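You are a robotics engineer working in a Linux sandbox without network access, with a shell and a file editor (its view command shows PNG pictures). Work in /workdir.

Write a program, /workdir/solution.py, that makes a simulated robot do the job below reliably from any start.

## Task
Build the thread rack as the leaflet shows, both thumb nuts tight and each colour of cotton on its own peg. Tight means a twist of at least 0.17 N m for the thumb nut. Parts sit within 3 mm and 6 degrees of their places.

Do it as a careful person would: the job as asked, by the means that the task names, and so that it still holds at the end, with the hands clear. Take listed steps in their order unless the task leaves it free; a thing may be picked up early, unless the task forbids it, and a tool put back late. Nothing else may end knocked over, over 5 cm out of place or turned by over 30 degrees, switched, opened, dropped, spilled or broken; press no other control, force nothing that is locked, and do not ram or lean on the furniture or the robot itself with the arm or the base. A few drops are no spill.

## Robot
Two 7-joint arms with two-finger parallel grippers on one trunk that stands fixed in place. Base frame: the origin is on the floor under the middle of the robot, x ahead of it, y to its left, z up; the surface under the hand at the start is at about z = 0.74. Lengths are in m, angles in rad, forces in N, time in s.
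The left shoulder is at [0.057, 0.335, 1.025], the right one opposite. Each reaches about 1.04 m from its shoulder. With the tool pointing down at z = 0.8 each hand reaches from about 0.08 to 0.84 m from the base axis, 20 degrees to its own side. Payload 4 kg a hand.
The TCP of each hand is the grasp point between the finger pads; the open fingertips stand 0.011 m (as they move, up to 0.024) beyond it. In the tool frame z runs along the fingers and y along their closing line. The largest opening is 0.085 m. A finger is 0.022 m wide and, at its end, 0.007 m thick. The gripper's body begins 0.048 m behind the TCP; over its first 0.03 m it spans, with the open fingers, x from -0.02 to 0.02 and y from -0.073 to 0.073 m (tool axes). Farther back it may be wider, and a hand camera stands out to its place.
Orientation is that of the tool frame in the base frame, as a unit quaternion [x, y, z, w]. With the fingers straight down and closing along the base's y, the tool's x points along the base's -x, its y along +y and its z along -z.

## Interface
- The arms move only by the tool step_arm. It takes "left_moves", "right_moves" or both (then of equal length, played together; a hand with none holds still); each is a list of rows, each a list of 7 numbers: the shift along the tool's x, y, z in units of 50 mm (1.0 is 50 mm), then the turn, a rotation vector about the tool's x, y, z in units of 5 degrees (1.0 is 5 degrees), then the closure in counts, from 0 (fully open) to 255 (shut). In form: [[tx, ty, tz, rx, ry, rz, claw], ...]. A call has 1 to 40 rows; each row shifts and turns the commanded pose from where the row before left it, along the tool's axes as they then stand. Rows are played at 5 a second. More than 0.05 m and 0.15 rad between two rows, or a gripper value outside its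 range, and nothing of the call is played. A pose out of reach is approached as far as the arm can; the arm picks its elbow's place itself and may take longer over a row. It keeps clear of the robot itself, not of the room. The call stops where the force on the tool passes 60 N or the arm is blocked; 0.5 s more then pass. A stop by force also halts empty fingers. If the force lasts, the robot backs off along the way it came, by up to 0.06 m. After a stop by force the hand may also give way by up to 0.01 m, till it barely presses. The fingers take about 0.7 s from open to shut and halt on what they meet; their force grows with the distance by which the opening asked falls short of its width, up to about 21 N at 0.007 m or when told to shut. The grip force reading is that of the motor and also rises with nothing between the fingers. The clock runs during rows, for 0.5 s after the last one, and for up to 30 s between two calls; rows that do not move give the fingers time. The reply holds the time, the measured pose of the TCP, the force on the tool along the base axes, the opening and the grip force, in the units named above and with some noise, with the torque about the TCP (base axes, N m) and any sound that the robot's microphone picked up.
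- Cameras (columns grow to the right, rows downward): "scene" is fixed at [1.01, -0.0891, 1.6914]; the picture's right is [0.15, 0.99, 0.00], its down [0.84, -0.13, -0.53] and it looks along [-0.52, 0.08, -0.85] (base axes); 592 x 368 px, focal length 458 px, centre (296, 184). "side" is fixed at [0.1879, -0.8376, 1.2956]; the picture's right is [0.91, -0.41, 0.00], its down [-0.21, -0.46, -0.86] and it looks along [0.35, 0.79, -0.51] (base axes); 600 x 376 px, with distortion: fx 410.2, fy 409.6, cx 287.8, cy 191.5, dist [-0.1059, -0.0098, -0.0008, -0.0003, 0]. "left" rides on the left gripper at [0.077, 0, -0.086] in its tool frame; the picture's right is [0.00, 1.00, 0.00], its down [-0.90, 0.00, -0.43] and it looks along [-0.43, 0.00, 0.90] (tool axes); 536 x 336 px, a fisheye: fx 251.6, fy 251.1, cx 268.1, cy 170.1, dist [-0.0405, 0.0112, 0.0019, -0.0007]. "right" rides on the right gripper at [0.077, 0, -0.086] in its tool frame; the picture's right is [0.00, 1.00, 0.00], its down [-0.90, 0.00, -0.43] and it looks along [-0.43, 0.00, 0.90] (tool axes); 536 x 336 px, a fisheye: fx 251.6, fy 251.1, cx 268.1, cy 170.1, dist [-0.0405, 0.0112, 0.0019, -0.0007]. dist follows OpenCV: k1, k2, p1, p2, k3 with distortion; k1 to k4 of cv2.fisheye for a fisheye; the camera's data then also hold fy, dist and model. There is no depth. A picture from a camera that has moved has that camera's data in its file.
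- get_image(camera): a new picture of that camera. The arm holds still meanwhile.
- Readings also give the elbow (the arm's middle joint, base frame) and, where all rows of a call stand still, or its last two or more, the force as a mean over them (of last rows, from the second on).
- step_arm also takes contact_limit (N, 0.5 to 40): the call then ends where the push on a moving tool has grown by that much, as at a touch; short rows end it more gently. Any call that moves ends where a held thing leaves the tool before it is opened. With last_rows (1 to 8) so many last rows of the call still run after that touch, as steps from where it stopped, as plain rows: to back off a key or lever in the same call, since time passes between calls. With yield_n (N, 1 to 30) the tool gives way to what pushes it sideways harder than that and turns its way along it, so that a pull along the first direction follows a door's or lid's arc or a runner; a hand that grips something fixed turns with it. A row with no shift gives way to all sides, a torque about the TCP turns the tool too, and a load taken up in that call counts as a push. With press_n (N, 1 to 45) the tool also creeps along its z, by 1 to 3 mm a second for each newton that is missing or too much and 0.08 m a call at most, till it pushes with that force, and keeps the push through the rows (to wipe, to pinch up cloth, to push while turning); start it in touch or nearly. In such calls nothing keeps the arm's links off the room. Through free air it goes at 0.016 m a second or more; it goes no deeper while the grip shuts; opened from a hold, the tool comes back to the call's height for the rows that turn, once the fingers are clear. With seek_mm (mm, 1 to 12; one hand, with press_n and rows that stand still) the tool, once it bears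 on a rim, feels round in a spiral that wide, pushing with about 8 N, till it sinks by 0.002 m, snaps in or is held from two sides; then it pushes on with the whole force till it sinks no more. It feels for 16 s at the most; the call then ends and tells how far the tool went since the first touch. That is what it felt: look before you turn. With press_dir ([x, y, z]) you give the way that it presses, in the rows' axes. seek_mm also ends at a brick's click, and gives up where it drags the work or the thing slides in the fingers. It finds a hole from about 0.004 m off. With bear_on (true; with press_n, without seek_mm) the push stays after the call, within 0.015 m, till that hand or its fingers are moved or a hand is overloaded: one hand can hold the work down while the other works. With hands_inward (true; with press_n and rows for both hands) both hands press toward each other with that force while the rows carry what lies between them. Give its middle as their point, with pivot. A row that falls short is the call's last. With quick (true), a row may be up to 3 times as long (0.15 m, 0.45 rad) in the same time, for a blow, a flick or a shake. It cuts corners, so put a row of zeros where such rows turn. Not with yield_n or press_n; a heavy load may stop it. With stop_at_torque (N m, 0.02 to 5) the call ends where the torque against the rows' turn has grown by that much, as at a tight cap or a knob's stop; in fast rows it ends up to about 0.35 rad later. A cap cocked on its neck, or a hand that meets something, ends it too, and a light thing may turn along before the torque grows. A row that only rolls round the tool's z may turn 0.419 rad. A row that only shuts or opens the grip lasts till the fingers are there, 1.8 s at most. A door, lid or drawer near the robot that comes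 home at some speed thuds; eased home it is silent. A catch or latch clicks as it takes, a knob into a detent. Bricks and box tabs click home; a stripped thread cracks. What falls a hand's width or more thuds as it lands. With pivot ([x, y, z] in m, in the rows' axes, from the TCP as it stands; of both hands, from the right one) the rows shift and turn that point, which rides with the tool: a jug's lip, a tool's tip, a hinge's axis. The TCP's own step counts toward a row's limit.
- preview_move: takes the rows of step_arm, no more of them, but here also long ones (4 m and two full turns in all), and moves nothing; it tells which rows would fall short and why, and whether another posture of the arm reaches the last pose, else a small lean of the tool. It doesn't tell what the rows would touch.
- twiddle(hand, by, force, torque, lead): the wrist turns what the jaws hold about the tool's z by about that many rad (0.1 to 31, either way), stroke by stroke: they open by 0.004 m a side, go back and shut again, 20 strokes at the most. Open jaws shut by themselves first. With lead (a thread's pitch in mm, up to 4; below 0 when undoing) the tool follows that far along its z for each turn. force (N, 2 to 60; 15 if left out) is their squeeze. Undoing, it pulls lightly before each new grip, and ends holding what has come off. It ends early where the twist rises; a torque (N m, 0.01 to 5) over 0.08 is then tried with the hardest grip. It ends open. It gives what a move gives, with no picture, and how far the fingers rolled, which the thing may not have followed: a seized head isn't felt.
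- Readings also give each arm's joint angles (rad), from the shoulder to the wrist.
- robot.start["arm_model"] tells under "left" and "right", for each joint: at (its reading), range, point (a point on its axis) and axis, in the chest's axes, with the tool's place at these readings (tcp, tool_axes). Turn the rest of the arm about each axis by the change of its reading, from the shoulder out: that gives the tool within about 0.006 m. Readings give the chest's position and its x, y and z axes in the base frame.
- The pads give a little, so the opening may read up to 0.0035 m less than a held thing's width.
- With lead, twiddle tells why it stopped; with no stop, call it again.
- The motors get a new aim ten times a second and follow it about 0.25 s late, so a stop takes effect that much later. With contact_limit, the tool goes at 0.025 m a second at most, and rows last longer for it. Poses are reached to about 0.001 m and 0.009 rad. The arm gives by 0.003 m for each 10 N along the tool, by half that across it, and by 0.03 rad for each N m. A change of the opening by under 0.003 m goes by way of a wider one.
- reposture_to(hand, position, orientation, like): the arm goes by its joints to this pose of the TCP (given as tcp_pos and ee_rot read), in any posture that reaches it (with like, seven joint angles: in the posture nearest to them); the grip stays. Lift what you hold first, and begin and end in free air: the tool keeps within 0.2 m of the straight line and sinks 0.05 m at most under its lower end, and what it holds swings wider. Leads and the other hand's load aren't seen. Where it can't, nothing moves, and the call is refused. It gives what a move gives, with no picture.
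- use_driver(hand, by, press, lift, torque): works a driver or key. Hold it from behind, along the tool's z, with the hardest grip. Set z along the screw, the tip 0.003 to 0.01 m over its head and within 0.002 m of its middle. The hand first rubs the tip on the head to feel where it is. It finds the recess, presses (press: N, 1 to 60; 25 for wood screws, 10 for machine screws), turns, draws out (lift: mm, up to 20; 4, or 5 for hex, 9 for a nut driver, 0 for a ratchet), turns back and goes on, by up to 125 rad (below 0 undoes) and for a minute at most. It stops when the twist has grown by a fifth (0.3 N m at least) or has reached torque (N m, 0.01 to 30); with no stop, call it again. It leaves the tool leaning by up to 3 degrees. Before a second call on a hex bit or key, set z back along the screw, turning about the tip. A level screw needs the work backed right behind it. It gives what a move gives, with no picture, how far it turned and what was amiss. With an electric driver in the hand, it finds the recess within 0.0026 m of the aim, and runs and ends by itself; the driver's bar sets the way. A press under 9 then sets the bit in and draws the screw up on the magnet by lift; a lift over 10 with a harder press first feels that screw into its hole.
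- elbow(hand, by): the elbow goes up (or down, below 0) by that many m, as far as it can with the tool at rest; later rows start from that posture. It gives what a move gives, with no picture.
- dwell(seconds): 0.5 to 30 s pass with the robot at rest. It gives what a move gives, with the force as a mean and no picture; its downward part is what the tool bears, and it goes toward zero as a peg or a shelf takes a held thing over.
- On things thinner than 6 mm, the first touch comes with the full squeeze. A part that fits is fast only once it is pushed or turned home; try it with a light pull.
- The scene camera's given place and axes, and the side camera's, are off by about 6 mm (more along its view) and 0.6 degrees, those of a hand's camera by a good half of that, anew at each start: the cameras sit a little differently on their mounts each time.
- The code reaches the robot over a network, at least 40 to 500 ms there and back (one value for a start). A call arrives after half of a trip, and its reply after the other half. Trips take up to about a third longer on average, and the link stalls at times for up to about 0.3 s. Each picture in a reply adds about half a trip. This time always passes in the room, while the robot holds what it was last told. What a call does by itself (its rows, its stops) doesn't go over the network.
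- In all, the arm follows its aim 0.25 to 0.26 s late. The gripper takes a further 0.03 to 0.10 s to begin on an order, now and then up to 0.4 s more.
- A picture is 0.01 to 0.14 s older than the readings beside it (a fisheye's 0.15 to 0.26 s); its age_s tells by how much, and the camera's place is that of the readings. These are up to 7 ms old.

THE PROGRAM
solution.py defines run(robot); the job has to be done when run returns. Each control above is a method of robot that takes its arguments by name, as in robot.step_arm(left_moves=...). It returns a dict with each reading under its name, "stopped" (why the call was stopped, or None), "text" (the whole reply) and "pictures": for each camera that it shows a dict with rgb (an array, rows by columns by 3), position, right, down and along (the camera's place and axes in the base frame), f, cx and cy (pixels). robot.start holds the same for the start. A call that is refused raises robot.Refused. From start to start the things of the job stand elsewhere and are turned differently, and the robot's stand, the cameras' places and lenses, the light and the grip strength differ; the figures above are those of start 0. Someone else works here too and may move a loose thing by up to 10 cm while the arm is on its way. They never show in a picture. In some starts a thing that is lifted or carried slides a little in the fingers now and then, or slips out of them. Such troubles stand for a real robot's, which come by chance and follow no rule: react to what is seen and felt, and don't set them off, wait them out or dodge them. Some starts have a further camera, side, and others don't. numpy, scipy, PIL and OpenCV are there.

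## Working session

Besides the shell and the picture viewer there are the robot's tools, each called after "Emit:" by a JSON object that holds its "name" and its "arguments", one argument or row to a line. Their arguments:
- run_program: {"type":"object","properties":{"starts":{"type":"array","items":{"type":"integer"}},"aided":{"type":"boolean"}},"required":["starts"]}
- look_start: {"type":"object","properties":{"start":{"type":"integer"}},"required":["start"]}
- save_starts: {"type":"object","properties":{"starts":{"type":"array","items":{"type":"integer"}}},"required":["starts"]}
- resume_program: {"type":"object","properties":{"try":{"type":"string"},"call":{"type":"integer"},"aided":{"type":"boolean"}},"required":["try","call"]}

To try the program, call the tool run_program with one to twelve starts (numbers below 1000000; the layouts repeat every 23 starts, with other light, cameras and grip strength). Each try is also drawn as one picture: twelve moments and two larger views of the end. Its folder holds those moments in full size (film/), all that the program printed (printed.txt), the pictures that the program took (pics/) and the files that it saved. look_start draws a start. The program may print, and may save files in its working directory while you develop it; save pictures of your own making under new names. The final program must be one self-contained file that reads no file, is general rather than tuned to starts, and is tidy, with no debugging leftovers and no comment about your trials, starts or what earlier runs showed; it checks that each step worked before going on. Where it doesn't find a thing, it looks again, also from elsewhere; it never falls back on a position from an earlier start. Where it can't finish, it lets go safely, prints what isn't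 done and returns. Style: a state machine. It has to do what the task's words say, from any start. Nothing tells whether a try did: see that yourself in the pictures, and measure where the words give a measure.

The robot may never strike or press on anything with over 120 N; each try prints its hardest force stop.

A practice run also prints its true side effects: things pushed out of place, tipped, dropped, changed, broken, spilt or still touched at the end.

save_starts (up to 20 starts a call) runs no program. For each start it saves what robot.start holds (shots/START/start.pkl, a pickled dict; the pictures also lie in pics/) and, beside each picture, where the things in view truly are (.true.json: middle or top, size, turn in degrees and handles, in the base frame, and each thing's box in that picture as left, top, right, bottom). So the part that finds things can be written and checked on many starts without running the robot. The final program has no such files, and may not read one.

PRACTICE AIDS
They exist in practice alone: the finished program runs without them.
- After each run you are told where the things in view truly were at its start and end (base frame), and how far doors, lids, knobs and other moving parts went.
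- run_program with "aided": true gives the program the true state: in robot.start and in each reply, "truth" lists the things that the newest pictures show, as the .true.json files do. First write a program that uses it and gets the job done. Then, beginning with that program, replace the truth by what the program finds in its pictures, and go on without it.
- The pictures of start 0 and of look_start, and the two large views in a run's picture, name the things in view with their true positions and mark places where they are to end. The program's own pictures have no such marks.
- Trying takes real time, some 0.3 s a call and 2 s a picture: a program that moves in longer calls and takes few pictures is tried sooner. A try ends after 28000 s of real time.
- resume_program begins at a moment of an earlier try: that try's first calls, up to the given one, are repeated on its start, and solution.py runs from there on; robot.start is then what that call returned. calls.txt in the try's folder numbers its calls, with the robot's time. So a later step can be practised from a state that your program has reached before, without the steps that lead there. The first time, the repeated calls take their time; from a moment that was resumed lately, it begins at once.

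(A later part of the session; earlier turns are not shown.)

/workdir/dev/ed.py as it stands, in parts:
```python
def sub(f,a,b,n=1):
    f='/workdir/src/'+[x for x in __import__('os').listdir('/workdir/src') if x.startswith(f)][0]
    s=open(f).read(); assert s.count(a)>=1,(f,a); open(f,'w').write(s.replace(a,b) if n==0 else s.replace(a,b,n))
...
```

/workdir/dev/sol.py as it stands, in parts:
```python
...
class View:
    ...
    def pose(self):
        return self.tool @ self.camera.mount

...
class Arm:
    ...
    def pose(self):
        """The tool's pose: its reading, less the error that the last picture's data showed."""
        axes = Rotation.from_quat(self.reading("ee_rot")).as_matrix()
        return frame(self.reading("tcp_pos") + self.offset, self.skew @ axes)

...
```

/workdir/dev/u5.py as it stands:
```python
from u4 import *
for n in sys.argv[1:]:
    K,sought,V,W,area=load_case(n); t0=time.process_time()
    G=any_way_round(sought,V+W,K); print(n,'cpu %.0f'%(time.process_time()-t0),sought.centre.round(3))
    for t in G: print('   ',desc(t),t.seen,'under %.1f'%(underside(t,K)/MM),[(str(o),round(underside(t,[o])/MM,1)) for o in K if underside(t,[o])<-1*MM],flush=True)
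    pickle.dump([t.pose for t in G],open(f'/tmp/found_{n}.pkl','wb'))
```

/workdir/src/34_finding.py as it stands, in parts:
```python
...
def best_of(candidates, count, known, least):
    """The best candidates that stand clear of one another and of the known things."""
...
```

```bash
cd /workdir; cat src/34_finding.py
```

```text
def overlap(one, other, share=0.04):
    """Whether two things would stand in the same place."""
    if np.linalg.norm(one.centre - other.centre) > one.shape.size + other.shape.size:
        return False
    if len(one.shape.core) > len(other.shape.core):
        one, other = other, one
    inside = apply(inverse(other.pose) @ one.pose, one.shape.core)
    return np.mean(other.shape.body.distance(as_balls(inside)) < 0) > share


def behind(thing, other):
    x, _, z = apply(inverse(other.pose), thing.centre)
    return other.shape is LEAFLET and abs(x) < 0.21 and z < 5 * MM


def best_of(candidates, count, known, least):
    """The best candidates that stand clear of one another and of the known things."""
    chosen = []
    for candidate in sorted(candidates, key=lambda thing: -thing.score):
        if len(chosen) < count and candidate.score >= least \
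                and not any(overlap(candidate, other) for other in [*known, *chosen]):
            chosen.append(candidate)
    return chosen


def find_boards(sweep, known):
    """The kit's two boards; the one with the slots is half hidden, so the sides that stand in it point the way."""
    def fitted(things, others):
        return [fit(thing, sweep.views, others, LEVEL, (6, 4, 3)) for thing in things]

    sides = best_of(fitted(sweep.propose(SIDES, RESTS[SIDES][0], 12), known), 1, known, 0.25)
    under = [Thing(BOARD, pair.pose @ inverse(level_frame(np.array([np.mean(KIT_SLOTS), 0, 6]) * MM, np.pi))) for pair in sides]
    boards = fitted(under + sweep.propose(BOARD, RESTS[BOARD][0], 20), known + sides)
    for board in boards:
        board.score += framing(board, sweep.views, known + sides)
    for board in under:
        board.score += sides[0].score
    note("boards", [(round(board.score, 2), (board.centre[:2] / MM).astype(int).tolist()) for board in sorted(boards, key=lambda board: -board.score)[:6]])  # DBG
    return best_of(boards, 2, known, 0.55)


def find_layout(views):
    """The leaflet, the base, the boards and the sides in their slots, as far as distant views show them."""
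    sweep, found = Sweep(views, box((120, 1150), (-1000, 1000), (0, 1)), 4 * MM), []
    for shape in (LEAFLET, BASE):
        found += best_of([fit(thing, views, found, LEVEL, (6, 4, 3)) for thing in sweep.propose(shape, RESTS[shape][0], 6)],
                         1, found, 0.38)
    found += find_boards(sweep, found)
    if found:
        adjust(found, views, found, (4, 3, 2))
    slots = [board.pose @ end @ level_frame((x * MM, 0, 6 * MM), yaw) for board in found if board.shape is BOARD
             for end in BOARD.symmetries for x in KIT_SLOTS for yaw in (0, np.pi)]
    return found + best_of([fit(Thing(SIDE, pose), views, found, LEVEL, (4, 3, 2)) for pose in slots], 2, [], 0.3)


def area_round(points, margin):
    """The smallest level rectangle round the points, widened by the margin, with its x the long way."""
    centre, size, degrees = cv2.minAreaRect(np.asarray(points)[:, :2].astype(np.float32, order="C"))
    pose = level_frame([*centre, TABLE + 0.02], np.radians(degrees) + (size[1] > size[0]) * np.pi / 2)
    return Solid(pose, np.array([max(size) / 2 + margin, min(size) / 2 + margin, 0.1]))


def raster(area, spacing):
    """Points that cover the area, row by row to and fro."""
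    xs, ys = (np.linspace(-half, half, 2 + int(2 * half / spacing)) for half in area.half[:2])
    return apply(area.pose, [(x, y, 0) for row, x in enumerate(xs) for y in (ys[::-1] if row % 2 else ys)])


def views_on(point, views, count):
    """The views that show the point best."""
    def remoteness(view):
        pixel = view.project(point)
        if not view.frames(pixel, 12) or not view.free[int(pixel[1]), int(pixel[0])]:
            return np.inf
        return np.linalg.norm(view.pose[:3, 3] - point)

    return [view for view in sorted(views, key=remoteness)[:count] if remoteness(view) < np.inf]


def underside(thing, others):
    """The thing's gap to whatever could bear it, the table included; below 0 where it cuts into something."""
    points = apply(thing.pose, np.vstack([thing.shape.corners, thing.shape.edges[:, :3]]))
    near = Solids([solid for other in others if other is not thing and other.shape is not LEAFLET for solid in other.solids])
    return min(points[:, 2].min() - TABLE, near.distance(as_balls(points)).min())


def squared(thing):
    """The nearest pose in which the thing would lie squarely on something level."""
    up = thing.pose[2, :3]
    square = up * (np.arange(3) == np.abs(up).argmax()) if thing.shape.turns < 24 or abs(up[2]) > 0.7 else up * [1, 1, 0]
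    axis = np.cross(thing.pose[:3, :3] @ unit(square), Z)
    return frame(thing.centre) @ turn(np.arcsin(np.linalg.norm(axis)) * unit(axis)) @ frame(-thing.centre) @ thing.pose


def settle(thing, views, others):
    """Sets the thing squarely on the table, a board or the base, if the pictures bear that out as well."""
    level = Thing(thing.shape, squared(thing))
    if gap(level.pose, thing.pose)[1] > 0.2:
        return thing
    heights = TABLE + np.array([*LEVELS, 6] if thing.shape is SIDE else LEVELS) * MM
    lowest = apply(level.pose, thing.shape.corners)[:, 2].min()
    height = heights[np.argmin(np.abs(heights - lowest))]
    if abs(height - lowest) < 4.5 * MM:
        level.pose = thing.shape.resting(level.pose, height)
        fit(level, views, [other for other in others if other is not thing], LEVEL, (2, 2))
        if level.score > thing.score - 0.04 - 0.015 * max(height - lowest, 0) / MM:
            thing.pose, thing.score = level.pose, level.score
    return thing


def is_doubtful(thing, views):
    """Whether a loose thing lies askew, suits the pictures poorly or has hardly been seen from near by."""
    near = [view for view in views_on(thing.centre, views, 3) if np.linalg.norm(view.pose[:3, 3] - thing.centre) < 0.4]
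    return thing.score < 0.5 or len(near) < 3 or abs(np.sin(2 * tilt_of(thing.pose))) * thing.shape.size > 4 * MM


def hollow(nut, views, others):
    """From 1 where the nut's hole shows dark as it should to -1 where it does not; 0 where it faces away."""
    contrasts = []
    for view in views:
        hole, collar = (colours_of(nut, np.c_[radius * MM * AROUND, np.tile(-Z, (16, 1))], view, others)
                        for radius in (1, 5.5))
        if len(hole) and len(collar):
            contrasts.append(np.median(collar) - np.median(hole))
    return np.clip(np.median(contrasts) / 0.2 - 1, -1, 1) if contrasts else 0.0


def is_borne(thing, others):
    """Whether the thing stands over the table or on another thing, without cutting into any."""
    foot = np.r_[thing.centre[:2], apply(thing.pose, thing.shape.corners)[:, 2].min() - MM]
    solids = Solids([solid for other in others if other is not thing for solid in other.solids])
    return (foot[2] < TABLE or solids.distance(as_balls([foot]))[0] < 0) and underside(thing, others) > -2 * MM


def tumbled(nut, views, others):
    """The nut in the attitude that suits the pictures best; its outline says little, so lying flat is preferred."""
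    def merit(trial):
        return trial.score + 0.2 * hollow(trial, views, others)

    sight = np.mean([view.pose[:3, 3] for view in views], axis=0) - nut.centre
    flat = [Thing(NUT, rest) for rest in lying(NUT, UPRIGHT + UPSIDE_DOWN, LEVELS) for _ in range(2)]
    for trial, share in zip(flat, itertools.cycle((0, 1))):
        way = nut.centre - trial.centre
        trial.pose = shifted(trial.pose, (way - share * sight * way[2] / sight[2]) * [1, 1, 0])
    flat = [trial for trial in flat if is_borne(fit(trial, views, others, LEVEL, (4, 2, 2)), others)]
    askew = [Thing(NUT, frame(nut.centre) @ attitude @ frame(-NUT.middle))
             for attitude in orientations(np.arange(5) * np.pi / 5, 8, 1)]
    askew = max((fit(trial, views, others, reaches=(3, 2)) for trial in [*askew, Thing(NUT, nut.pose)]), key=merit)
    fit(askew, views, others, reaches=(2, 2))
    note("tumbled", [(round(merit(t), 2), int(t.centre[2] / MM), int(np.degrees(tilt_of(t.pose)))) for t in [*sorted(flat, key=merit)[-2:], askew]], nut.centre / MM)  # DBG
    doubt = 0.15 if abs(askew.pose[2, 2]) > 0.97 else 0.07
    return max([*flat, askew], key=lambda trial: merit(trial) - doubt * (trial is askew))


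def mark_slots(things):
    """Gives the board in which the sides stand its slots."""
    for board, side in itertools.product(things, repeat=2):
        x, y, _ = apply(inverse(board.pose), side.centre)
        if board.shape is BOARD and side.shape is SIDE and abs(x) < 0.15 and abs(y) < 0.02:
            board.shape, board.pose = SLOTTED, board.pose @ BOARD.symmetries[int(x < 0)]


def find_pins(views, known):
    """The pins on one half of the board that has no slots."""
    return best_of([fit(Thing(PINS, board.pose @ end), views_on(apply(board.pose @ end, PINS.middle), views, 8), known, LEVEL, (2,))
                    for board in known if board.shape is BOARD for end in BOARD.symmetries], 1, [], 0.3)


def round_about(thing):
    """Guesses for a thing that may only have been nudged: as it was, and leaning either way if it is a side."""
    leans = (0, -0.09, 0.09, -0.18, 0.18, -0.27, 0.27) if thing.shape is SIDE else (0,)
    return [Thing(thing.shape, thing.pose @ turn(lean * Y)) for lean in leans]


def any_way_round(thing, views, known):
    """Finds a long thing near its last place that has fallen and may lean on others in any way."""
    shape, sweep = thing.shape, Sweep(views, Solid(frame(thing.centre), np.array([0.25, 0.25, 0.1])), 4 * MM)
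    spiral = np.arange(200) + 0.5
    ups = [np.sqrt(1 - z ** 2) * heading(2.4 * index) + z * Z for index, z in enumerate(1 - spiral / 100)]
    rests = [shape.resting(inverse(frame_zx(0 * Z, up, np.cross(up, Z))), TABLE + height * MM)
             for up in ups if shape is SIDE or -0.05 < up[0] < 0.7 for height in (0, 14, 28, 42)]
    proposals = sorted((guess for rest in rests for guess in sweep.propose(shape, rest, 3)), key=lambda guess: -guess.score)
    free = (guess for guess in proposals if not any(overlap(guess, other, 0.1) or behind(guess, other) for other in known))
    guesses = [fit(guess, views_on(guess.centre, views, 6), known, reaches=(8, 5, 3, 3)) for guess in itertools.islice(free, 120)]
    guesses = [guess for guess in guesses if guess.seen > 400 and underside(guess, known) > -8 * MM]
    if shape is RAIL:
        flip = frame(RAIL_TOP * MM * Z) @ turn(np.pi * X)
        guesses += [fit(Thing(RAIL, guess.pose @ flip), views_on(guess.centre, views, 6), known, reaches=(3, 3))
                    for guess in best_of(guesses, 1, known, 0.4)]
    return best_of(guesses, 1, known, 0.52)


def find(shape, count, sweep, known, guesses, doubtful):
    """Up to so many things of this shape; the guesses and the likelier ways of lying are tried first."""
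    def proposals(rest):
        fresh = (thing for thing in sweep.propose(shape, rest, 30 + 5 * count)
                 if not any(overlap(thing, other, 0.25) or behind(thing, other) for other in known + sure))
        return itertools.islice(fresh, 4 + count - len(sure))

    candidates, sure = [], []
    for index, rest in enumerate(RESTS[shape]):
        for thing in [*guesses * (index == 0), *proposals(rest)]:
            views = views_on(thing.centre, sweep.views, 6)
            if fit(thing, views, known, reaches=(4, 2)).score < 0.3 or not looks_right(thing, views, known):
                continue
            if shape is not NUT:
                candidates.append(settle(fit(thing, views, known, reaches=(3, 2)), views, known))
            elif not any(overlap(thing, other) for other in candidates):
                candidates.append(tumbled(thing, views, known))
        candidates = [thing for thing in candidates if abs(underside(thing, known)) < 3.5 * MM
                      and not any(behind(thing, other) for other in known)]
        sure = best_of(candidates, count, known, 0.42 if shape is NUT else 0.52)
        if len(sure) == count:
            break
    return best_of(candidates, count, known, 0.3) if doubtful else sure
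```

```bash
cd /workdir/dev; cat ed.py; cat > e33.py <<'EOF'
from ed import *
sub('34_finding.py','''                    for guess in best_of(guesses, 1, known, 0.4)]
''','''                    for guess in best_of(guesses, 1, known, 0.4)]
        for guess in guesses:
            guess.score += 0.04 * (guess.pose[2, 2] > 0)  # with its pegs up it has more to live up to
''')
EOF
python3 e33.py; cd ..; python3 build.py --log --nosol; cd dev; for c in 13_rail 16_rail 22_rail; do (timeout 500 python3 u5.py $c 2>&1 | tail -5 | cut -c1-250) & done; wait
```

```text
def sub(f,a,b,n=1):
    f='/workdir/src/'+[x for x in __import__('os').listdir('/workdir/src') if x.startswith(f)][0]
    s=open(f).read(); assert s.count(a)>=1,(f,a); open(f,'w').write(s.replace(a,b) if n==0 else s.replace(a,b,n))
def between(f,a,b,new):
    """replaces from the start of a up to (not including) b"""
    f='/workdir/src/'+[x for x in __import__('os').listdir('/workdir/src') if x.startswith(f)][0]
    s=open(f).read(); i=s.index(a); j=len(s) if b is None else s.index(b,i+1); open(f,'w').write(s[:i]+new+s[j:])
22_rail cpu 25 [ 0.753 -0.062  0.767]
    rail         c [ 0.7514 -0.1082  0.8014] yaw  141.50 tilt  88.95 low 0.7552 score 0.67 435 under -2.6 [('side', np.float64(-2.6))]
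13_rail cpu 31 [ 0.709 -0.12   0.775]
    rail         c [ 0.7116 -0.1316  0.8183] yaw  132.14 tilt  32.31 low 0.7685 score 0.68 1018 under -0.0 []
16_rail cpu 30 [ 0.799 -0.062  0.775]
    rail         c [ 0.8014 -0.064   0.7977] yaw  132.49 tilt  12.35 low 0.7556 score 0.88 988 under -0.4 []
```

```bash
cd /workdir; cat src/80_job.py
```

```text
# ---------------------------------------------------------------- the job

KIT = {SIDE: 2, RAIL: 3, BAR: 1, REEL: 12, NUT: 2}
LOOKOUTS = ((0.6, 0.36), (0.1, 0.56), (-0.3, 0.62), (-0.7, 0.45), (0.0, 0.36))
PATIENCE = 8


class Job:
    """The state machine: each state is a method that returns the next state, or None at the end."""

    def __init__(self, robot):
        self.rig = Rig(robot)
        self.rack = Rack(self.rig)
        self.step, self.move, self.stroke = self.rack.steps[0], None, None
        self.views, self.sought, self.amiss = [], None, []

    def run(self, state=None):
        state = state or self.unfold
        while state:
            self.snapshot(state)  # DBG
            try:
                state = state()
            except Trouble as trouble:
                state = self.recovery(trouble)

    # getting to know the table

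    def unfold(self):
        """Brings both arms up and out to the sides, elbows up."""
        for hand in self.rig.hands:
            hand.rise(hand.berth[2, 3])
        for hand in self.rig.hands:
            hand.start_afresh()
            hand.park()
        return self.look_round

    def look_round(self):
        """Finds the large things from high up."""
        rig, again = self.rig, self.step.failures
        rig.floor = TABLE + 0.25
        for hand in rig.hands:
            for bearing, distance in LOOKOUTS:
                hand.go(hand.stance((bearing + 0.15 * np.sin(2 * again)) * hand.side, distance, 1.16, 0.5))
                self.views.append(hand.look())
            hand.park()
        rig.things = find_layout(self.views)
        if not rig.all(BASE) or len(rig.all(BOARD, SIDE)) < 4 and again < 2:
            raise Trouble("the base, the kit's boards and the sides were not all found")
        self.step.part = rig.all(BASE)[0]
        self.step.part.placed, self.sought = True, self.step.part
        rig.floor = TABLE + (0.04 if len(rig.all(SIDE)) == 2 else 0.15)
        return self.survey

    def tour(self, points, distance=0.27):
        """Views of the points, each by the hand that it suits; views of the same point differ."""
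        views = []
        owners = [min(self.rig.hands, key=lambda hand: hand.handicap(point) + 0.3 * (not hand.other.is_parked)) for point in points]
        for hand in sorted(self.rig.hands, key=lambda hand: hand.is_parked):
            views += self.visit(hand, [point for point, owner in zip(points, owners) if owner is hand], distance)
        return views

    def visit(self, hand, points, distance):
        """Views of the points by one hand; a point that it cannot get at is left out."""
        views, earlier = [], []
        for point in points:
            hand.get_ready()
            pose = hand.outlook(point, distance, [pose for seen, pose in earlier if np.allclose(seen, point)])
            if pose is not None:
                earlier.append((point, pose))
                try:
                    hand.go(pose)
                except Blocked as blocked:
                    note("visit", blocked)  # DBG
                    continue
                views.append(hand.look())
        return views

    def survey(self):
        """Calibrates the cameras on the base and the boards, and finds all the parts."""
        rig = self.rig
        corners = np.vstack([apply(thing.pose, thing.shape.corners) for thing in rig.all(BASE, BOARD)])
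        points, views = raster(area_round(corners, 0), 0.15), []
        owners = [min(rig.hands, key=lambda hand: hand.handicap(point)) for point in points]
        for hand in rig.hands[::-1]:
            views += self.visit(hand, [self.step.part.centre] * 6 + [point for point, owner in zip(points, owners) if owner is hand], 0.27)
        adjust(rig.all(BASE, BOARD, SIDE), self.views + views, rig.things)
        balance(views, rig.things)
        mark_slots(rig.things)
        rig.things += find_pins(views, rig.things)
        rig.area = area_round(corners, 0.11)
        self.take_stock(views, rig.area)
        self.views = views
        return self.look_closer

    def look_closer(self):
        """Looks again at the doubtful parts, and all over the table if any are missing."""
        rig = self.rig
        doubtful = [thing for thing in rig.all(RAIL, BAR, REEL, NUT) if is_doubtful(thing, self.views)]
        points = [thing.centre for thing in doubtful for _ in range(2)] + list(self.all_over() if self.missing() else [])
        if points:
            views = self.views + self.lookout(points)
            rig.things = [thing for thing in rig.things if thing not in doubtful]
            for reel in rig.all(REEL):
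                reel.colour = ""
            self.take_stock(views, Solid(rig.area.pose, rig.area.half + 0.03), doubtful)
        rig.ground = np.vstack([apply(thing.pose, thing.shape.middle + 0.9 * (thing.shape.corners - thing.shape.middle))
                                for thing in rig.things if thing.shape is not LEAFLET]) * [1, 1, 0] + TABLE * Z
        rig.floor, self.views, self.step.done = TABLE, [], True
        return self.choose

    def all_over(self):
        """Points that cover the table, other ones each time."""
        area = self.rig.area
        return raster(Solid(area.pose, area.half - 0.06), 0.17) + 0.04 * heading(2.4 * self.step.failures)

    def missing(self):
        held = [hand.load.thing.shape for hand in self.rig.hands if hand.load]
        counts = {shape: count - len(self.rig.all(shape)) - held.count(shape) for shape, count in KIT.items()}
        return {shape: count for shape, count in counts.items() if count}

    def take_stock(self, views, area, guesses=(), doubtful=True):
        """Strikes off the loose parts that the views no longer show, and finds the missing ones in the area."""
        rig, sweep = self.rig, Sweep(views, area)
        for thing in rig.all(*KIT):
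            near = [view for view in views_on(thing.centre, views, 4) if np.linalg.norm(view.pose[:3, 3] - thing.centre) < 0.35]
            if not thing.placed and len(near) > 1 and not confirm(thing, near, rig.things) and thing.seen > 60:
                rig.things.remove(thing)
        for shape, count in self.missing().items():
            found = find(shape, count, sweep, rig.things, [guess for guess in guesses if guess.shape is shape], doubtful)
            rig.things += found
            note("found", shape.name, count, [(round(t.score, 2), (t.centre / MM).astype(int).tolist(), int(np.degrees(tilt_of(t.pose)))) for t in found])  # DBG
        named = {reel.colour for reel in rig.all(REEL)}
        name_colours([reel for reel in rig.all(REEL) if not reel.colour], [name for name in COTTONS if name not in named],
                     views, rig.things)

    def lookout(self, points):
        """Views of the points, taken from high enough to clear a side whose place is not known."""
        self.rig.floor = TABLE + 0.17 * (SIDE in self.missing() or self.sought.shape is SIDE)
        try:
            return self.tour(points)
        finally:
            self.rig.floor = TABLE

    def search_near(self):
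        """Looks for a thing round the place where it was last seen."""
        rig, sought = self.rig, self.sought
        centre = np.r_[sought.centre[:2], TABLE + 0.02]
        around = [centre + 0.07 * heading(self.step.failures + 2 * np.pi * index / 5) for index in range(5)]
        self.views = self.lookout([sought.centre] * 2 + around)
        rig.things = [thing for thing in rig.things if thing is not sought]
        self.take_stock(self.views, Solid(frame(centre), np.array([0.2, 0.2, 0.1])), round_about(sought), doubtful=False)
        return self.search_all if self.missing() else self.choose

    def search_all(self):
        """Looks for what is missing all over the table."""
        rig, sought = self.rig, self.sought
        views, self.views = self.views + self.lookout(self.all_over()), []
        if sought.shape in (SIDE, RAIL, BAR) and sought.shape in self.missing():
            rig.things += any_way_round(sought, views, rig.things)
            note("any way", [(round(t.score, 2), (t.centre / MM).astype(int).tolist(), int(np.degrees(tilt_of(t.pose)))) for t in rig.things[-1:]])  # DBG
        self.take_stock(views, Solid(rig.area.pose, rig.area.half + 0.1), round_about(sought))
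        return self.choose

    def search_base(self):
        """Finds the rack again after it has been moved."""
        rig, base = self.rig, self.rack.base
        riders = [thing for thing in rig.things if thing.placed and thing is not base]
        others = [thing for thing in rig.things if not thing.placed]
        rig.floor = TABLE + 0.16
        views = self.tour([base.centre] * 4, 0.4)
        rig.floor = TABLE
        sweep = Sweep(views, Solid(frame(base.centre), np.array([0.3, 0.3, 0.1])), 3 * MM)
        trials = [Thing(BASE, base.pose), *sweep.propose(BASE, RESTS[BASE][0], 5)]
        found = best_of([fit(trial, views, others, LEVEL) for trial in trials], 1, [], 0.3)
        if not found:
            raise Lost(base)
        change = found[0].pose @ inverse(base.pose)
        for part in (base, *riders):
            part.pose = change @ part.pose
        return self.place if self.move and self.move.hand.load else self.choose

    # building

    def choose(self):
        """Takes the first step of the leaflet that is not done."""
        if self.step.done:
            self.rig.shunned = []
        self.step = next((step for step in self.rack.steps if not step.done), self.rack.steps[-1])
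        if self.step.inspect_first or self.step.done:
            return self.inspect
        return self.start_screwing if self.step.part else self.plan

    def inspect(self):
        """Looks the rack over from several sides, and takes up again a step whose part is out of place."""
        steps = self.rack.steps
        points = [apply(side.goal, np.array([0, y, z]) * MM) for side in steps[1:3]
                  for y, z in ((STUD_Y, POST_TOP), (STUD_Y, POST_TOP), STEPS[1])]
        self.amiss = self.rack.review(self.tour(points, 0.24))
        for step in self.amiss[::-1]:
            if step.shape is not NUT and not any(other.part and step in other.below for other in steps):
                thing, self.step = step.part, step
                step.done, step.part, thing.placed = False, None, False
                raise Lost(thing, "is out of place")
        for step in steps[-2:]:
            if step.done and self.rack.stands_high(step):
                step.done, self.step = False, step
                raise Trouble(f"the {step.name} stands too high")
        self.step.inspect_first = False
        return self.finish if self.step.done else self.choose

    def plan(self):
        """Chooses a part, a hand and a grasp; a part that has fallen on the rack is taken first."""
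        step = self.step
        if step.stops > PATIENCE:
            return self.finish
        things = [thing for thing in self.rig.all(step.shape) if not thing.placed and thing.colour == step.colour]
        if not things:
            raise Missing(f"no {step.name} is in sight")
        goals = [other.goal for other in self.rack.steps if (other.shape, other.colour) == (step.shape, step.colour) and not other.part]
        in_the_way = [thing for thing in things if step.failures and len(things) > 1 and self.rack.carries(thing)]
        for choice in filter(None, (in_the_way, things)):
            self.move = plan(self.rig, choice, goals, 11 + 3 * step.stops)
            if self.move:
                note("plan", step.name, self.move.hand.name, self.move.cost, "pitch", np.degrees(np.pi - tilt_of(self.move.grasp)), "grip", (inverse(self.move.thing.pose) @ self.move.grasp)[:3, 3] / MM, "from", self.move.thing.centre / MM, "stop", None if self.move.stop is None else self.move.stop[:3, 3] / MM)  # DBG
                return self.pick
        raise Missing(f"no way was found to carry the {step.name}")

    def pick(self):
        if not take(self.move):
            return self.plan
        return self.place if self.move.stop is None else self.stop_over

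    def stop_over(self):
        """Sets the part down so that it can be taken in a better hold."""
        set_down(self.move.hand, self.move.stop)
        self.step.stops += 1
        return self.plan

    def place(self):
        Fitting(self.rack, self.move.hand, self.step).run()
        return self.check

    def check(self):
        """Lets go of the part and sees that it sits in its place."""
        rack, step, thing = self.rack, self.step, self.move.thing
        if not (rack.accept(step, thing, [release(self.move.hand)], 0.45)
                or rack.accept(step, thing, self.tour([thing.centre] * 3), 0.33)):
            raise Lost(thing, "does not sit in its place")
        step.done = step.shape is not NUT
        return self.choose

    def start_screwing(self):
        """Chooses how to turn the nut, and takes the open fingers down round it."""
        step = self.step
        stroke = cheapest(stroke for hand in self.rig.hands for stroke in strokes_of(hand, step))
        if stroke is None:
            raise Trouble(f"no hand can turn the {step.name}")
        hand, first = stroke.hand, stroke.angles[:1]
        note("stroke", hand.name, stroke.cost, np.degrees(stroke.angles[[0, -1]]), "pitch", np.degrees(np.pi - tilt_of(stroke.grip)), stroke.grip[:3, 3] / MM)  # DBG
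        approach(hand, stroke.poses(first)[0], NUT_JAWS, step.part)
        self.rack.locate([hand.look()], step)
        self.stroke = stroke
        if not reach_down(hand, stroke.poses(first)[0], step.part):
            raise Trouble(f"the fingers did not get round the {step.name}")
        return self.run_down

    def run_down(self):
        """Runs the nut down the free part of its thread with a light grip."""
        stroke, resisted_before = self.stroke, False
        while self.step.misses(self.step.part.pose)[0, 2] > 0.3 * MM:
            angle, resisted = stroke.turn_nut(NUT_JAWS[0] - 4 * MM, SNUG, stroke.angles, **stroke.brisk)
            stroke.sink(THREAD * max(angle, 0.5) / (2 * np.pi))
            stroke.swing_back()
            if resisted and resisted_before:
                break
            resisted_before = resisted
        return self.tighten

    def tighten(self):
        """Turns the nut slowly with a firm grip, till it resists a fresh grip from the start."""
        stroke, resisted_before = self.stroke, False
        spare = 2 * np.pi * (5 + self.step.misses(self.step.part.pose)[0, 2] / THREAD)
        stroke.sink(NUT_TRAVEL)
        self.rack.remember(self.step)
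        while spare > 0:
            angle, resisted = stroke.turn_nut(0, FIRM, stroke.angles[:10], turning=0.07)
            if resisted and resisted_before and angle < 0.7:
                return self.wrench
            stroke.swing_back()
            spare, resisted_before = spare - max(angle, 0.7), resisted
        raise Trouble(f"the {self.step.name} turns without getting tight")

    def wrench(self):
        """Gives the nut its last twist, by steps that end without the recoil of a torque stop."""
        twists = []
        for twist in itertools.islice(self.stroke.twists(), 12):
            twists.append(twist)
            if twist > TIGHT:
                break
        if max(twists) < FIRM and np.mean(twists[-6:]) < FIRM / 2:
            raise Trouble(f"the {self.step.name} is not tight yet")
        self.step.done = True
        return self.leave_nut

    def leave_nut(self):
        stroke, self.stroke = self.stroke, None
        let_go(stroke.hand, NUT_JAWS)
        return self.choose

    # troubles, and the end

    def recovery(self, trouble):
        """The state that deals with a trouble."""
        print(f"{self.step.name}: {trouble}")
        note("TROUBLE", trouble)  # DBG
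        rig, hand = self.rig, self.move and self.move.hand
        rig.shunned, rig.attempt = rig.shunned + rig.attempt, []
        self.step.failures += 1
        if self.step.failures > PATIENCE:
            return self.finish
        if not self.rack.steps[0].done:
            return self.look_round
        if self.stroke:
            return self.leave_nut
        if hand and hand.load and not is_gripping(hand, hand.load.jaws):
            return self.mind_load
        if isinstance(trouble, Lost) and trouble.thing.shape is BASE:
            return self.search_base
        if hand and hand.load:
            return self.unload
        if isinstance(trouble, Lost):
            self.sought = trouble.thing
            return self.search_near
        return self.search_all if isinstance(trouble, Missing) else self.choose

    def mind_load(self):
        """Finds out whether the load has fallen out of the fingers or has only twisted in them."""
        hand = self.move.hand
        hand.shut()
        if hand.opening > 1.5 * MM:
            hand.load.jaws = hand.opening + np.array([0, 10 * MM])
            return self.unload
        self.sought, hand.load = hand.load.below(hand.pose), None
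        return self.search_near

    def unload(self):
        """Sets down the part that could not be placed, so that it can be taken anew."""
        set_down(self.move.hand, nearest_rest(self.move.hand))
        return self.choose

    def finish(self):
        """Lets go, takes the hands clear and tells how the job stands."""
        for hand in sorted(self.rig.hands, key=lambda hand: hand.is_parked):
            try:
                if self.stroke:
                    self.leave_nut()
                if hand.load and hand.opening > 1.5 * MM:
                    self.unload()
            except Trouble as trouble:
                print(trouble)
            try:
                hand.park()
            except Trouble as trouble:
                print(trouble)
        left = [step.name for step in self.rack.steps if not step.done or step in self.amiss]
        print("Not done, or not in place: " + ", ".join(left) if left else "The rack is built and both thumb nuts are tight.")
        return None


def run(robot):
    Job(robot).run()
```

```bash
cd /workdir; cat src/70_handling.py
```

```text
# ---------------------------------------------------------------- handling

TOUCH = 2.5


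class Lost(Trouble):
    """A thing is not where it was thought to be."""

    def __init__(self, thing, why="is not where it was"):
        super().__init__(f"the {thing} {why}")
        self.thing = thing


STILL = leeway((1, 1, 1e-3), (1e-5, 1e-5, 0.015))


def confirm(thing, views, others):
    """Whether a loose thing is still about where it was; if so, its pose is brought up to date."""
    others = [other for other in others if other is not thing]
    still = fit(Thing(thing.shape, thing.pose), views, others, STILL, (3, 2))
    moved = fit(Thing(thing.shape, thing.pose), views, others, LEVEL)
    seen = moved if moved.score > still.score + 0.06 else still
    note("confirm", thing, still.score, moved.score, seen.seen, deviation(thing.pose, seen.pose, shape=thing.shape))  # DBG
    thing.seen = seen.seen
    if seen.score >= 0.28:
        thing.pose = seen.pose
    return seen.score >= 0.28


def clear_of(hand, grasp, thing):
    """The lowest pose over the grasp at which the open hand is well clear of the thing."""
    poses = np.concatenate([hand.raised(backed_off(grasp)[None], lift) for lift in LIFTS[:8]])
    gaps, _ = hand.clearance(poses, hand.own_body(), Solids(thing.solids))
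    return poses[np.argmax(np.where(np.isfinite(hand.strain(poses)), np.minimum(gaps, 0.012), -1))]


def approach(hand, grasp, jaws, thing):
    """Takes the open hand to just over the thing."""
    hand.get_ready()
    hand.rig.attempt, hand.claw = [(hand, grasp)], claw_for(jaws[1])
    hand.go(clear_of(hand, grasp, thing))


def sink_to(hand, grasp, height):
    """Lowers the hand from this height over the grasp; False if it meets something."""
    stopped = hand.follow([backed_off(grasp, height), grasp], 5 * MM, contact_limit=4)
    note("down", stopped and "stop", deviation(grasp, hand.pose, grasp), hand.force)  # DBG
    for allowed in (1.5 * MM, 2.5 * MM):
        if not stopped and not hand.is_at(grasp, allowed, 10 * allowed):
            hand.aim = between(hand.aim, hand.pose, 0.5)
            stopped = hand.follow([grasp], MM, contact_limit=4)
            note("  homed", deviation(grasp, hand.pose, grasp), hand.force)  # DBG
    return hand.is_at(grasp, 3 * MM)


def reach_down(hand, grasp, thing):
    """Lowers the open fingers round the thing, a little to either side if one meets something; False if in vain."""
    if not hand.is_at(backed_off(grasp), 8 * MM, 0.1):
        hand.go(backed_off(grasp))
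    asides = np.array([grasp @ frame(way * 2 * MM * Y) for way in (-1, 1)])
    room, _ = hand.clearance(asides, hand.own_body(), hand.obstacles(thing))
    return sink_to(hand, grasp, 0.85 * HOVER) or any(sink_to(hand, pose, gap(hand.pose, pose)[0] + 5 * MM)
                                                     for pose in asides[np.argsort(-room)])


def let_go(hand, jaws):
    """Opens the fingers and draws them back."""
    hand.set_opening(jaws[1])
    hand.load = None
    hand.follow([backed_off(hand.aim)], 8 * MM)


def is_gripping(hand, jaws):
    return -4 * MM < hand.opening - jaws[0] < 2 * MM


def take(move):
    """Takes up the thing; False if it has shifted so that the grasp must be chosen anew."""
    hand, thing, rig = move.hand, move.thing, move.hand.rig
    grip = inverse(thing.pose) @ move.grasp
    approach(hand, move.grasp, move.jaws, thing)
    if not confirm(thing, [hand.look()], rig.things):
        raise Lost(thing)
    grasp = thing.pose @ grip
    if gap(grasp, move.grasp)[0] > 4 * MM or gap(grasp, move.grasp)[1] > 0.15:
        return False
    reached = reach_down(hand, grasp, thing)
    if reached:
        hand.shut()
    note("shut", hand.opening / MM, hand.force)  # DBG
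    if not reached or not is_gripping(hand, move.jaws):
        let_go(hand, move.jaws)
        raise Lost(thing, "could not be grasped")
    stray = inverse(hand.pose) @ grasp
    hold = frame(stray[:3, 3] * [1, 0, 1]) @ turn(rotation_vector(stray) * Y) @ inverse(grip)
    hand.load = Load(thing, move.jaws, hold, hand.pose[2, :3])
    rig.things.remove(thing)
    stopped = hand.follow([shifted(hand.aim, HOVER * Z)], 6 * MM)
    if stopped not in (None, SHORT) or not is_gripping(hand, move.jaws):
        raise Trouble(f"the {thing} did not come up")
    hand.look()
    return True


def attitude_for(hand, goal):
    """Which of the load's like attitudes at the goal suits the hand best, as it is held."""
    load = hand.load
    options = Options(hand, load.thing, goal, load.grips)
    if not len(agree(options)[0]):
        return None
    return inverse(goal) @ options.best(0) @ load.hold


def lower(hand, target):
    """Lowers the load till it touches; it is lifted again if that is too high, by a margin that grows with each failure."""
    hand.follow([shifted(target, height * MM * Z) for height in (30, 4, -8)], np.array([4, 4, 1]) * MM, contact_limit=TOUCH)
    note("lower", deviation(target, hand.pose), hand.force, hand.reading("torque") * 100)  # DBG
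    if not is_gripping(hand, hand.load.jaws):
        raise Trouble(f"the {hand.load.thing} has left the fingers")
    if hand.pose[2, 3] - target[2, 3] > 5 * MM * (1 + len(hand.rig.shunned)):
        hand.rise(hand.pose[2, 3] + HOVER)
        raise Trouble(f"something is in the way under the {hand.load.thing}")


def release(hand):
    """Leaves the load where it is, and returns a view of it from above."""
    thing, jaws, grasp = hand.load.thing, hand.load.jaws, hand.pose
    thing.pose = grasp @ hand.load.hold
    hand.rig.things.append(thing)
    let_go(hand, jaws)
    clear = clear_of(hand, grasp, thing)
    if not hand.is_at(clear, 8 * MM, 0.1):
        hand.go(clear)
    return hand.look()


def nearest_rest(hand):
    """The nearest resting place at which the hand can leave its load, or else the place that it came from."""
    load = hand.load
    places = resting_places(hand.rig, load.thing)
    places = places[np.argsort(np.linalg.norm(places[:, :3, 3] - hand.pose[:3, 3], axis=1))[:900:3]]
    cost = ease(hand, load.thing, places, load.grips) + 5 * np.linalg.norm(places[:, :3, 3] - hand.pose[:3, 3], axis=1)
    return next((place for place in places[np.argsort(cost)[:40]] if attitude_for(hand, place) is not None), load.put_back())


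def set_down(hand, place):
    """Sets the load down at a resting place."""
    thing, attitude = hand.load.thing, attitude_for(hand, place)
    pose = place if attitude is None else place @ attitude
    hand.rig.attempt = [(hand, pose @ inverse(hand.load.hold))]
    hand.go(hand.raised((pose @ inverse(hand.load.hold))[None], 0.04)[0])
    hand.look()
    lower(hand, pose @ inverse(hand.load.hold))
    view = release(hand)
    thing.pose = pose
    if not confirm(thing, [view], hand.rig.things):
        raise Lost(thing)


# ---------------------------------------------------------------- the rack

# How far a part may sit from where it was last seen: millimetres and radians in its own axes.
PLAY = {SIDE: ((0.5, 0.5, 0.03), (0.0003, 0.008, 0.004)), RAIL: ((1, 0.7, 0.05), (0.002, 0.0005, 0.006)),
        BAR: ((1.5, 0.7, 0.05), (0.002, 0.0005, 0.006)), REEL: ((1, 1, 0.2), (0.02, 0.02, 0.01)),
        NUT: ((1, 1, 0.05), (0.01, 0.01, 0.01))}
SEATING = ((2, 2, 4), (0.04, 0.04, 0.02))


class Rack:
    """The steps of the leaflet, and the parts that stand so far."""

    def __init__(self, rig):
        self.rig, self.steps, self.views = rig, leaflet_steps(), []

    @property
    def base(self):
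        return self.steps[0].part

    def carries(self, thing):
        """Whether some of a loose thing lies over the base."""
        points = apply(inverse(self.base.pose) @ thing.pose, thing.shape.corners)
        return np.all(np.abs(points[:, :2]) < BASE.corners[:, :2].max(axis=0), axis=1).any()

    def remember(self, step):
        step.seat = inverse(self.base.pose) @ step.part.pose

    def refit(self, step):
        """Fits a part anew, starting from where it was last remembered, so that errors do not add up."""
        part = step.part
        riders = [other.part for other in self.steps if other.part and other.below == (step,)]
        change = self.base.pose @ step.seat @ inverse(part.pose)
        for thing in (part, *riders):
            thing.pose = change @ thing.pose
        before = part.pose  # DBG
        fit(part, self.views, self.rig.things, leeway(*PLAY[step.shape], part.pose, part.centre), (3, 2), riders)
        note("  refit", step.name, part.score, part.seen, deviation(before, part.pose, before), "off", step.misses(part.pose).ravel() / MM)  # DBG

    def locate(self, views, step):
        """Finds the rack as a whole in the views, and then the parts that this step rests on."""
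        self.views = views
        base, *riders = parts = [other.part for other in self.steps if other.part]
        before = [part.pose for part in parts]
        fit(base, views, self.rig.things, leeway((3, 3, 1e-3), (1e-5, 1e-5, 0.02)), riders=riders)
        note("locate", base.score, base.seen, deviation(before[0], base.pose, shape=BASE))  # DBG
        if base.score < 0.28:
            for part, pose in zip(parts, before):
                part.pose = pose
            raise Lost(base)
        for below in step.below:
            if below.part is not base:
                self.refit(below)

    def sits(self, step, least):
        """Whether the newest views show the step's part in its place, with at least this score."""
        part = step.part
        self.refit(step)
        astray = fit(Thing(part.shape, part.pose), self.views, [other for other in self.rig.things if other is not part],
                     leeway(*SEATING, part.pose, part.centre))
        note("  astray", astray.score, step.misses(astray.pose).ravel() / MM)  # DBG
        if astray.score > part.score + 0.06 and not step.is_met_by(astray.pose):
            return False
        if part.score < least or not (step.is_met_by(part.pose) or step.is_met_by(astray.pose)):
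            return False
        self.remember(step)
        return True

    def accept(self, step, thing, views, least):
        """Counts the thing as part of the rack if the views show it in its place; a nut may still stand high."""
        self.locate(views, step)
        before, step.part = thing.pose, thing
        thing.pose = step.goal @ frame((step.shape is NUT) * np.clip(step.misses(before)[0, 2], 0, NUT_TRAVEL) * Z)
        self.remember(step)
        thing.placed = self.sits(step, least)
        if not thing.placed:
            step.part, thing.pose = None, before
        return thing.placed

    def review(self, views):
        """Brings every part's pose up to date; returns the steps whose parts are plainly out of place."""
        self.locate(views, self.steps[0])
        return [step for step in self.steps[1:] if step.part and not self.sits(step, 0.28) and step.part.seen > 80]

    def stands_high(self, step):
        """Whether the newest views show the step's nut well above its seat."""
        others = [other for other in self.rig.things if other is not step.part]
        low, high = (fit(Thing(NUT, shifted(step.part.pose, height * Z)), self.views, others, LEVEL, (3, 2))
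                     for height in (0, 0.8 * NUT_TRAVEL))
        note("  high", step.name, low.score, high.score, low.seen)  # DBG
        return high.score > low.score + 0.08


class Fitting:
    """Feels a load into its place, end by end, with light pecks where the opening is likeliest to be."""

    OVER, STROKE, CAUGHT, PECKS = 3 * MM, 9 * MM, 2.5 * MM, 12
    GRID = np.stack(np.meshgrid(*[np.arange(-4, 4.1, 0.25)] * 2, indexing="ij"), axis=-1)

    def __init__(self, rack, hand, step):
        self.rack, self.hand, self.step, self.joint = rack, hand, step, JOINTS[step.shape]
        self.attitude, self.depth = attitude_for(hand, step.goal), self.joint.depth * MM
        if self.attitude is None:
            raise Trouble(f"the {step.name} cannot go into its place as it is held")
        hand.rig.attempt = [(hand, step.goal @ self.attitude @ inverse(hand.load.hold))]
        near_camera = (self.attitude @ inverse(hand.load.hold) @ frame(0.01 * X))[:3, 3]
        self.order = np.argsort(np.linalg.norm(self.joint.ends * MM - near_camera, axis=1))
        self.ends = self.joint.ends[self.order] * MM
        self.along = unit(self.ends[-1] - self.ends[0])
        spread = np.sum(self.GRID ** 2, axis=-1)
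        self.beliefs = [np.exp(-spread / 1.3) + 0.05 * np.exp(-spread / 6) for _ in self.ends]

    def tool_pose(self, offsets):
        """The tool's pose at which the ends stand so far from their places."""
        ends = self.ends + offsets
        tilted = frame(ends[0]) @ turn(np.cross(self.along, unit(ends[-1] - ends[0]))) @ frame(-self.ends[0])
        return self.step.goal @ tilted @ self.attitude @ inverse(self.hand.load.hold)

    def at_heights(self, offsets, heights):
        return self.tool_pose(np.c_[offsets[:, :2], np.broadcast_to(heights, len(offsets))])

    def look(self):
        """Where the ends stand, by a new picture."""
        hand = self.hand
        if not is_gripping(hand, hand.load.jaws):
            raise Trouble(f"the {hand.load.thing} has left the fingers")
        self.rack.locate([*self.rack.views[-1:], hand.look()], self.step)
        return self.step.misses(hand.load.thing.pose)[self.order]

    def hover(self):
        """Brings the load to just over its place, the first end lowest."""
        hand, level, self.rack.views = self.hand, 0 * self.ends, []
        heights = self.depth + self.STROKE * np.arange(len(self.ends))
        hand.go(hand.raised(self.at_heights(level, heights)[None], 0.03)[0])
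        self.look()
        hand.follow([self.at_heights(level, heights + 8 * MM)], 5 * MM, contact_limit=TOUCH)
        return self.look()

    def peck(self, end, offsets):
        """Tries to get this end in, while the ends before it stay in; returns where they all stand then."""
        hand, window, belief = self.hand, np.array(self.joint.windows[end]), self.beliefs[end]
        inset = self.joint.insets[end] * MM * self.along * (1 if end == 0 else -1)
        chance = ndimage.gaussian_filter(belief, 0.6 * window / 0.25, mode="constant")
        aims = offsets.copy()
        aims[end:] = inset + np.r_[self.GRID.reshape(-1, 2)[chance.argmax()], 0] * MM
        aims += ((aims[end] - aims) @ self.along)[:, None] * self.along
        over = self.depth + self.OVER + self.STROKE * np.maximum(np.arange(len(aims)) - end, -1)
        hand.follow([self.at_heights(offsets, over), self.at_heights(aims, over)], 2 * MM, contact_limit=10)
        stopped = hand.follow([self.at_heights(aims, over - self.STROKE * (np.arange(len(aims)) >= end))], 0.8 * MM,
                              contact_limit=5 if len(aims) == 1 else 3)
        offsets = self.look()
        note("PECK", self.step.name, end, aims[end, :2] / MM, "->", offsets.ravel() / MM, "stop" if stopped else "free", hand.force)  # DBG
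        if self.outside(offsets)[end]:
            belief *= 1 - 0.9 * np.exp(-np.sum(((self.GRID - (offsets[end] - inset)[:2] / MM) / window) ** 2, axis=-1) ** 2)
        return offsets

    def outside(self, offsets):
        """Which ends are not in: one that is barely below its rim counts only if it is near its place."""
        sunk, astray = self.depth - offsets[:, 2], np.abs(offsets[:, :2]) / MM > np.array(self.joint.windows[:len(offsets)]) + 1.2
        return (sunk < self.CAUGHT) | (sunk < 1.7 * self.CAUGHT) & astray.any(axis=1)

    def push(self, offsets):
        """Pushes the load straight down to its seat; returns where its ends stand then."""
        self.hand.follow([self.at_heights(offsets, height) for height in (min(offsets[:, 2].min(), 3 * MM), -1.5 * MM)],
                         np.array([3 * MM, MM]), contact_limit=8)
        offsets = self.look()
        note("HOME", self.step.name, offsets.ravel() / MM, self.hand.force)  # DBG
        return offsets

    def feel_thread(self, offsets):
        """Lowers a nut till it rests on the start of its thread."""
        self.hand.follow([self.at_heights(offsets, MM)], 0.8 * MM, contact_limit=4)
        height = self.step.misses(self.hand.pose @ self.hand.load.hold)[0, 2]
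        note("THREAD", height / MM, self.hand.force)  # DBG
        if height < 3 * MM:
            raise Trouble(f"the {self.step.name} is not on its stud")

    def run(self):
        offsets, pushes = self.hover(), 0
        for _ in range(self.PECKS * len(self.ends)):
            if self.outside(offsets).any():
                offsets = self.peck(np.argmax(self.outside(offsets)), offsets)
            elif self.step.shape is NUT:
                return self.feel_thread(offsets)
            elif offsets[:, 2].max() > (2 + pushes) * MM:
                offsets, pushes = self.push(offsets), pushes + 1
            else:
                return None
        raise Trouble(f"the {self.step.name} did not go into its place")


# ---------------------------------------------------------------- screwing

NUT_JAWS, THREAD = np.array([26, 35]) * MM, 1 * MM
SNUG, FIRM, TIGHT = 0.15, 0.2, 0.27


@dataclass
class Stroke:
    """A clockwise turn of a hand round the stud: its grip on the nut, and the angles that it passes."""
    cost: float
    hand: Hand
    step: Step
    grip: np.ndarray
    angles: np.ndarray

    def poses(self, angles):
        """The tool's poses at these angles, going down with the thread."""
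        centre = self.step.part.pose[:3, 3]
        return [level_frame(centre + THREAD * (angle - self.angles[0]) / (2 * np.pi) * Z, angle) @ self.grip for angle in angles]

    def sink(self, by):
        """Notes that the nut has gone down its thread, at most to its seat."""
        nut = self.step.part
        nut.pose = shifted(nut.pose, -min(by, self.step.misses(nut.pose)[0, 2]) * Z)

    def reached(self):
        """The angle at which the hand stands."""
        middle = self.angles.mean()
        return middle + wrapped(yaw_of(self.hand.pose @ inverse(self.grip)) - middle)

    @property
    def brisk(self):
        """How fast the hand may turn: fastest where only its wrist rolls."""
        return dict(turning=0.38, quick=True) if tilt_of(self.grip) > 3.1 else {}

    def turn_nut(self, opening, torque, angles, **pace):
        """Grips the nut and turns it; returns the angle turned, and whether the torque ended the stroke."""
        hand = self.hand
        hand.claw = claw_for(opening)
        stopped = hand.follow(self.poses(angles[1:]), rest=0, wait=1, stop_at_torque=torque, **pace)
        note("turned", torque, stopped and stopped[:90], hand.opening / MM, hand.force, hand.reading("torque") * 100, np.degrees(self.angles[0] - self.reached()), hand.rig.reply.get("sound"))  # DBG
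        if not is_gripping(hand, NUT_JAWS) or stopped and "torque" not in stopped:
            raise Trouble(f"the {self.step.name} could not be turned: {stopped or 'it is not between the fingers'}")
        return self.angles[0] - self.reached(), bool(stopped)

    def twists(self):
        """Turns the nut on in short steps with the hardest grip, and yields the twist that stays after each."""
        hand = self.hand
        while True:
            self.swing_back()
            hand.shut()
            for angle in np.arange(self.angles[0], self.angles[-1], -0.1)[1:]:
                if hand.follow(self.poses([angle]), turning=0.04, rest=0) or not is_gripping(hand, NUT_JAWS):
                    raise Trouble(f"the fingers lost the {self.step.name}")
                note("TWIST", hand.reading("torque")[2], np.degrees(self.angles[0] - self.reached()), hand.opening / MM, hand.force, hand.reading("grip_force"))  # DBG
                yield hand.reading("torque")[2]

    def swing_back(self):
        hand = self.hand
        hand.claw = claw_for(NUT_JAWS[1])
        angles = np.linspace(self.reached(), self.angles[0], len(self.angles))
        if hand.follow(self.poses(angles), wait=1, **self.brisk):
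            raise Trouble(f"the {hand.name} hand could not swing back")


def strokes_of(hand, step):
    """For each slant of the tool, the longest strokes that the hand can make round the step's stud."""
    grips = grips_of(NUT)
    grips = grips[grips.jaws[:, 1] > NUT_JAWS[1] - MM]
    slants = np.round(np.degrees(np.arctan2(grips.poses[:, 0, 2], -grips.poses[:, 2, 2])))
    grips = grips[np.concatenate([np.flatnonzero(slants == slant)[np.argsort(grips.costs[slants == slant])[:3]]
                                  for slant in np.unique(slants[np.abs(slants) < 80])])]
    options = Options(hand, step.part, frame(step.goal[:3, 3]), grips)
    options.weigh(*np.nonzero(~options.exact), whole=True)
    for grip, hold, poses, costs in zip(grips.poses, grips.costs, options.poses, options.cost):
        rolls = hand.posture(poses)[2]
        for first in np.flatnonzero(np.isfinite(costs)):
            turns = (first - np.arange(NUT.turns)) % NUT.turns
            smooth = np.isfinite(costs[turns[1:]]) & (np.abs(np.diff(rolls[turns])) < 0.6)
            for count in range(2, 2 + int(np.cumprod(smooth).sum())):
                angles = (first - np.arange(count)) * 2 * np.pi / NUT.turns
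                yield Stroke(hold + costs[turns[:count]].max() + 10 / np.ptp(angles), hand, step, grip, angles)
```

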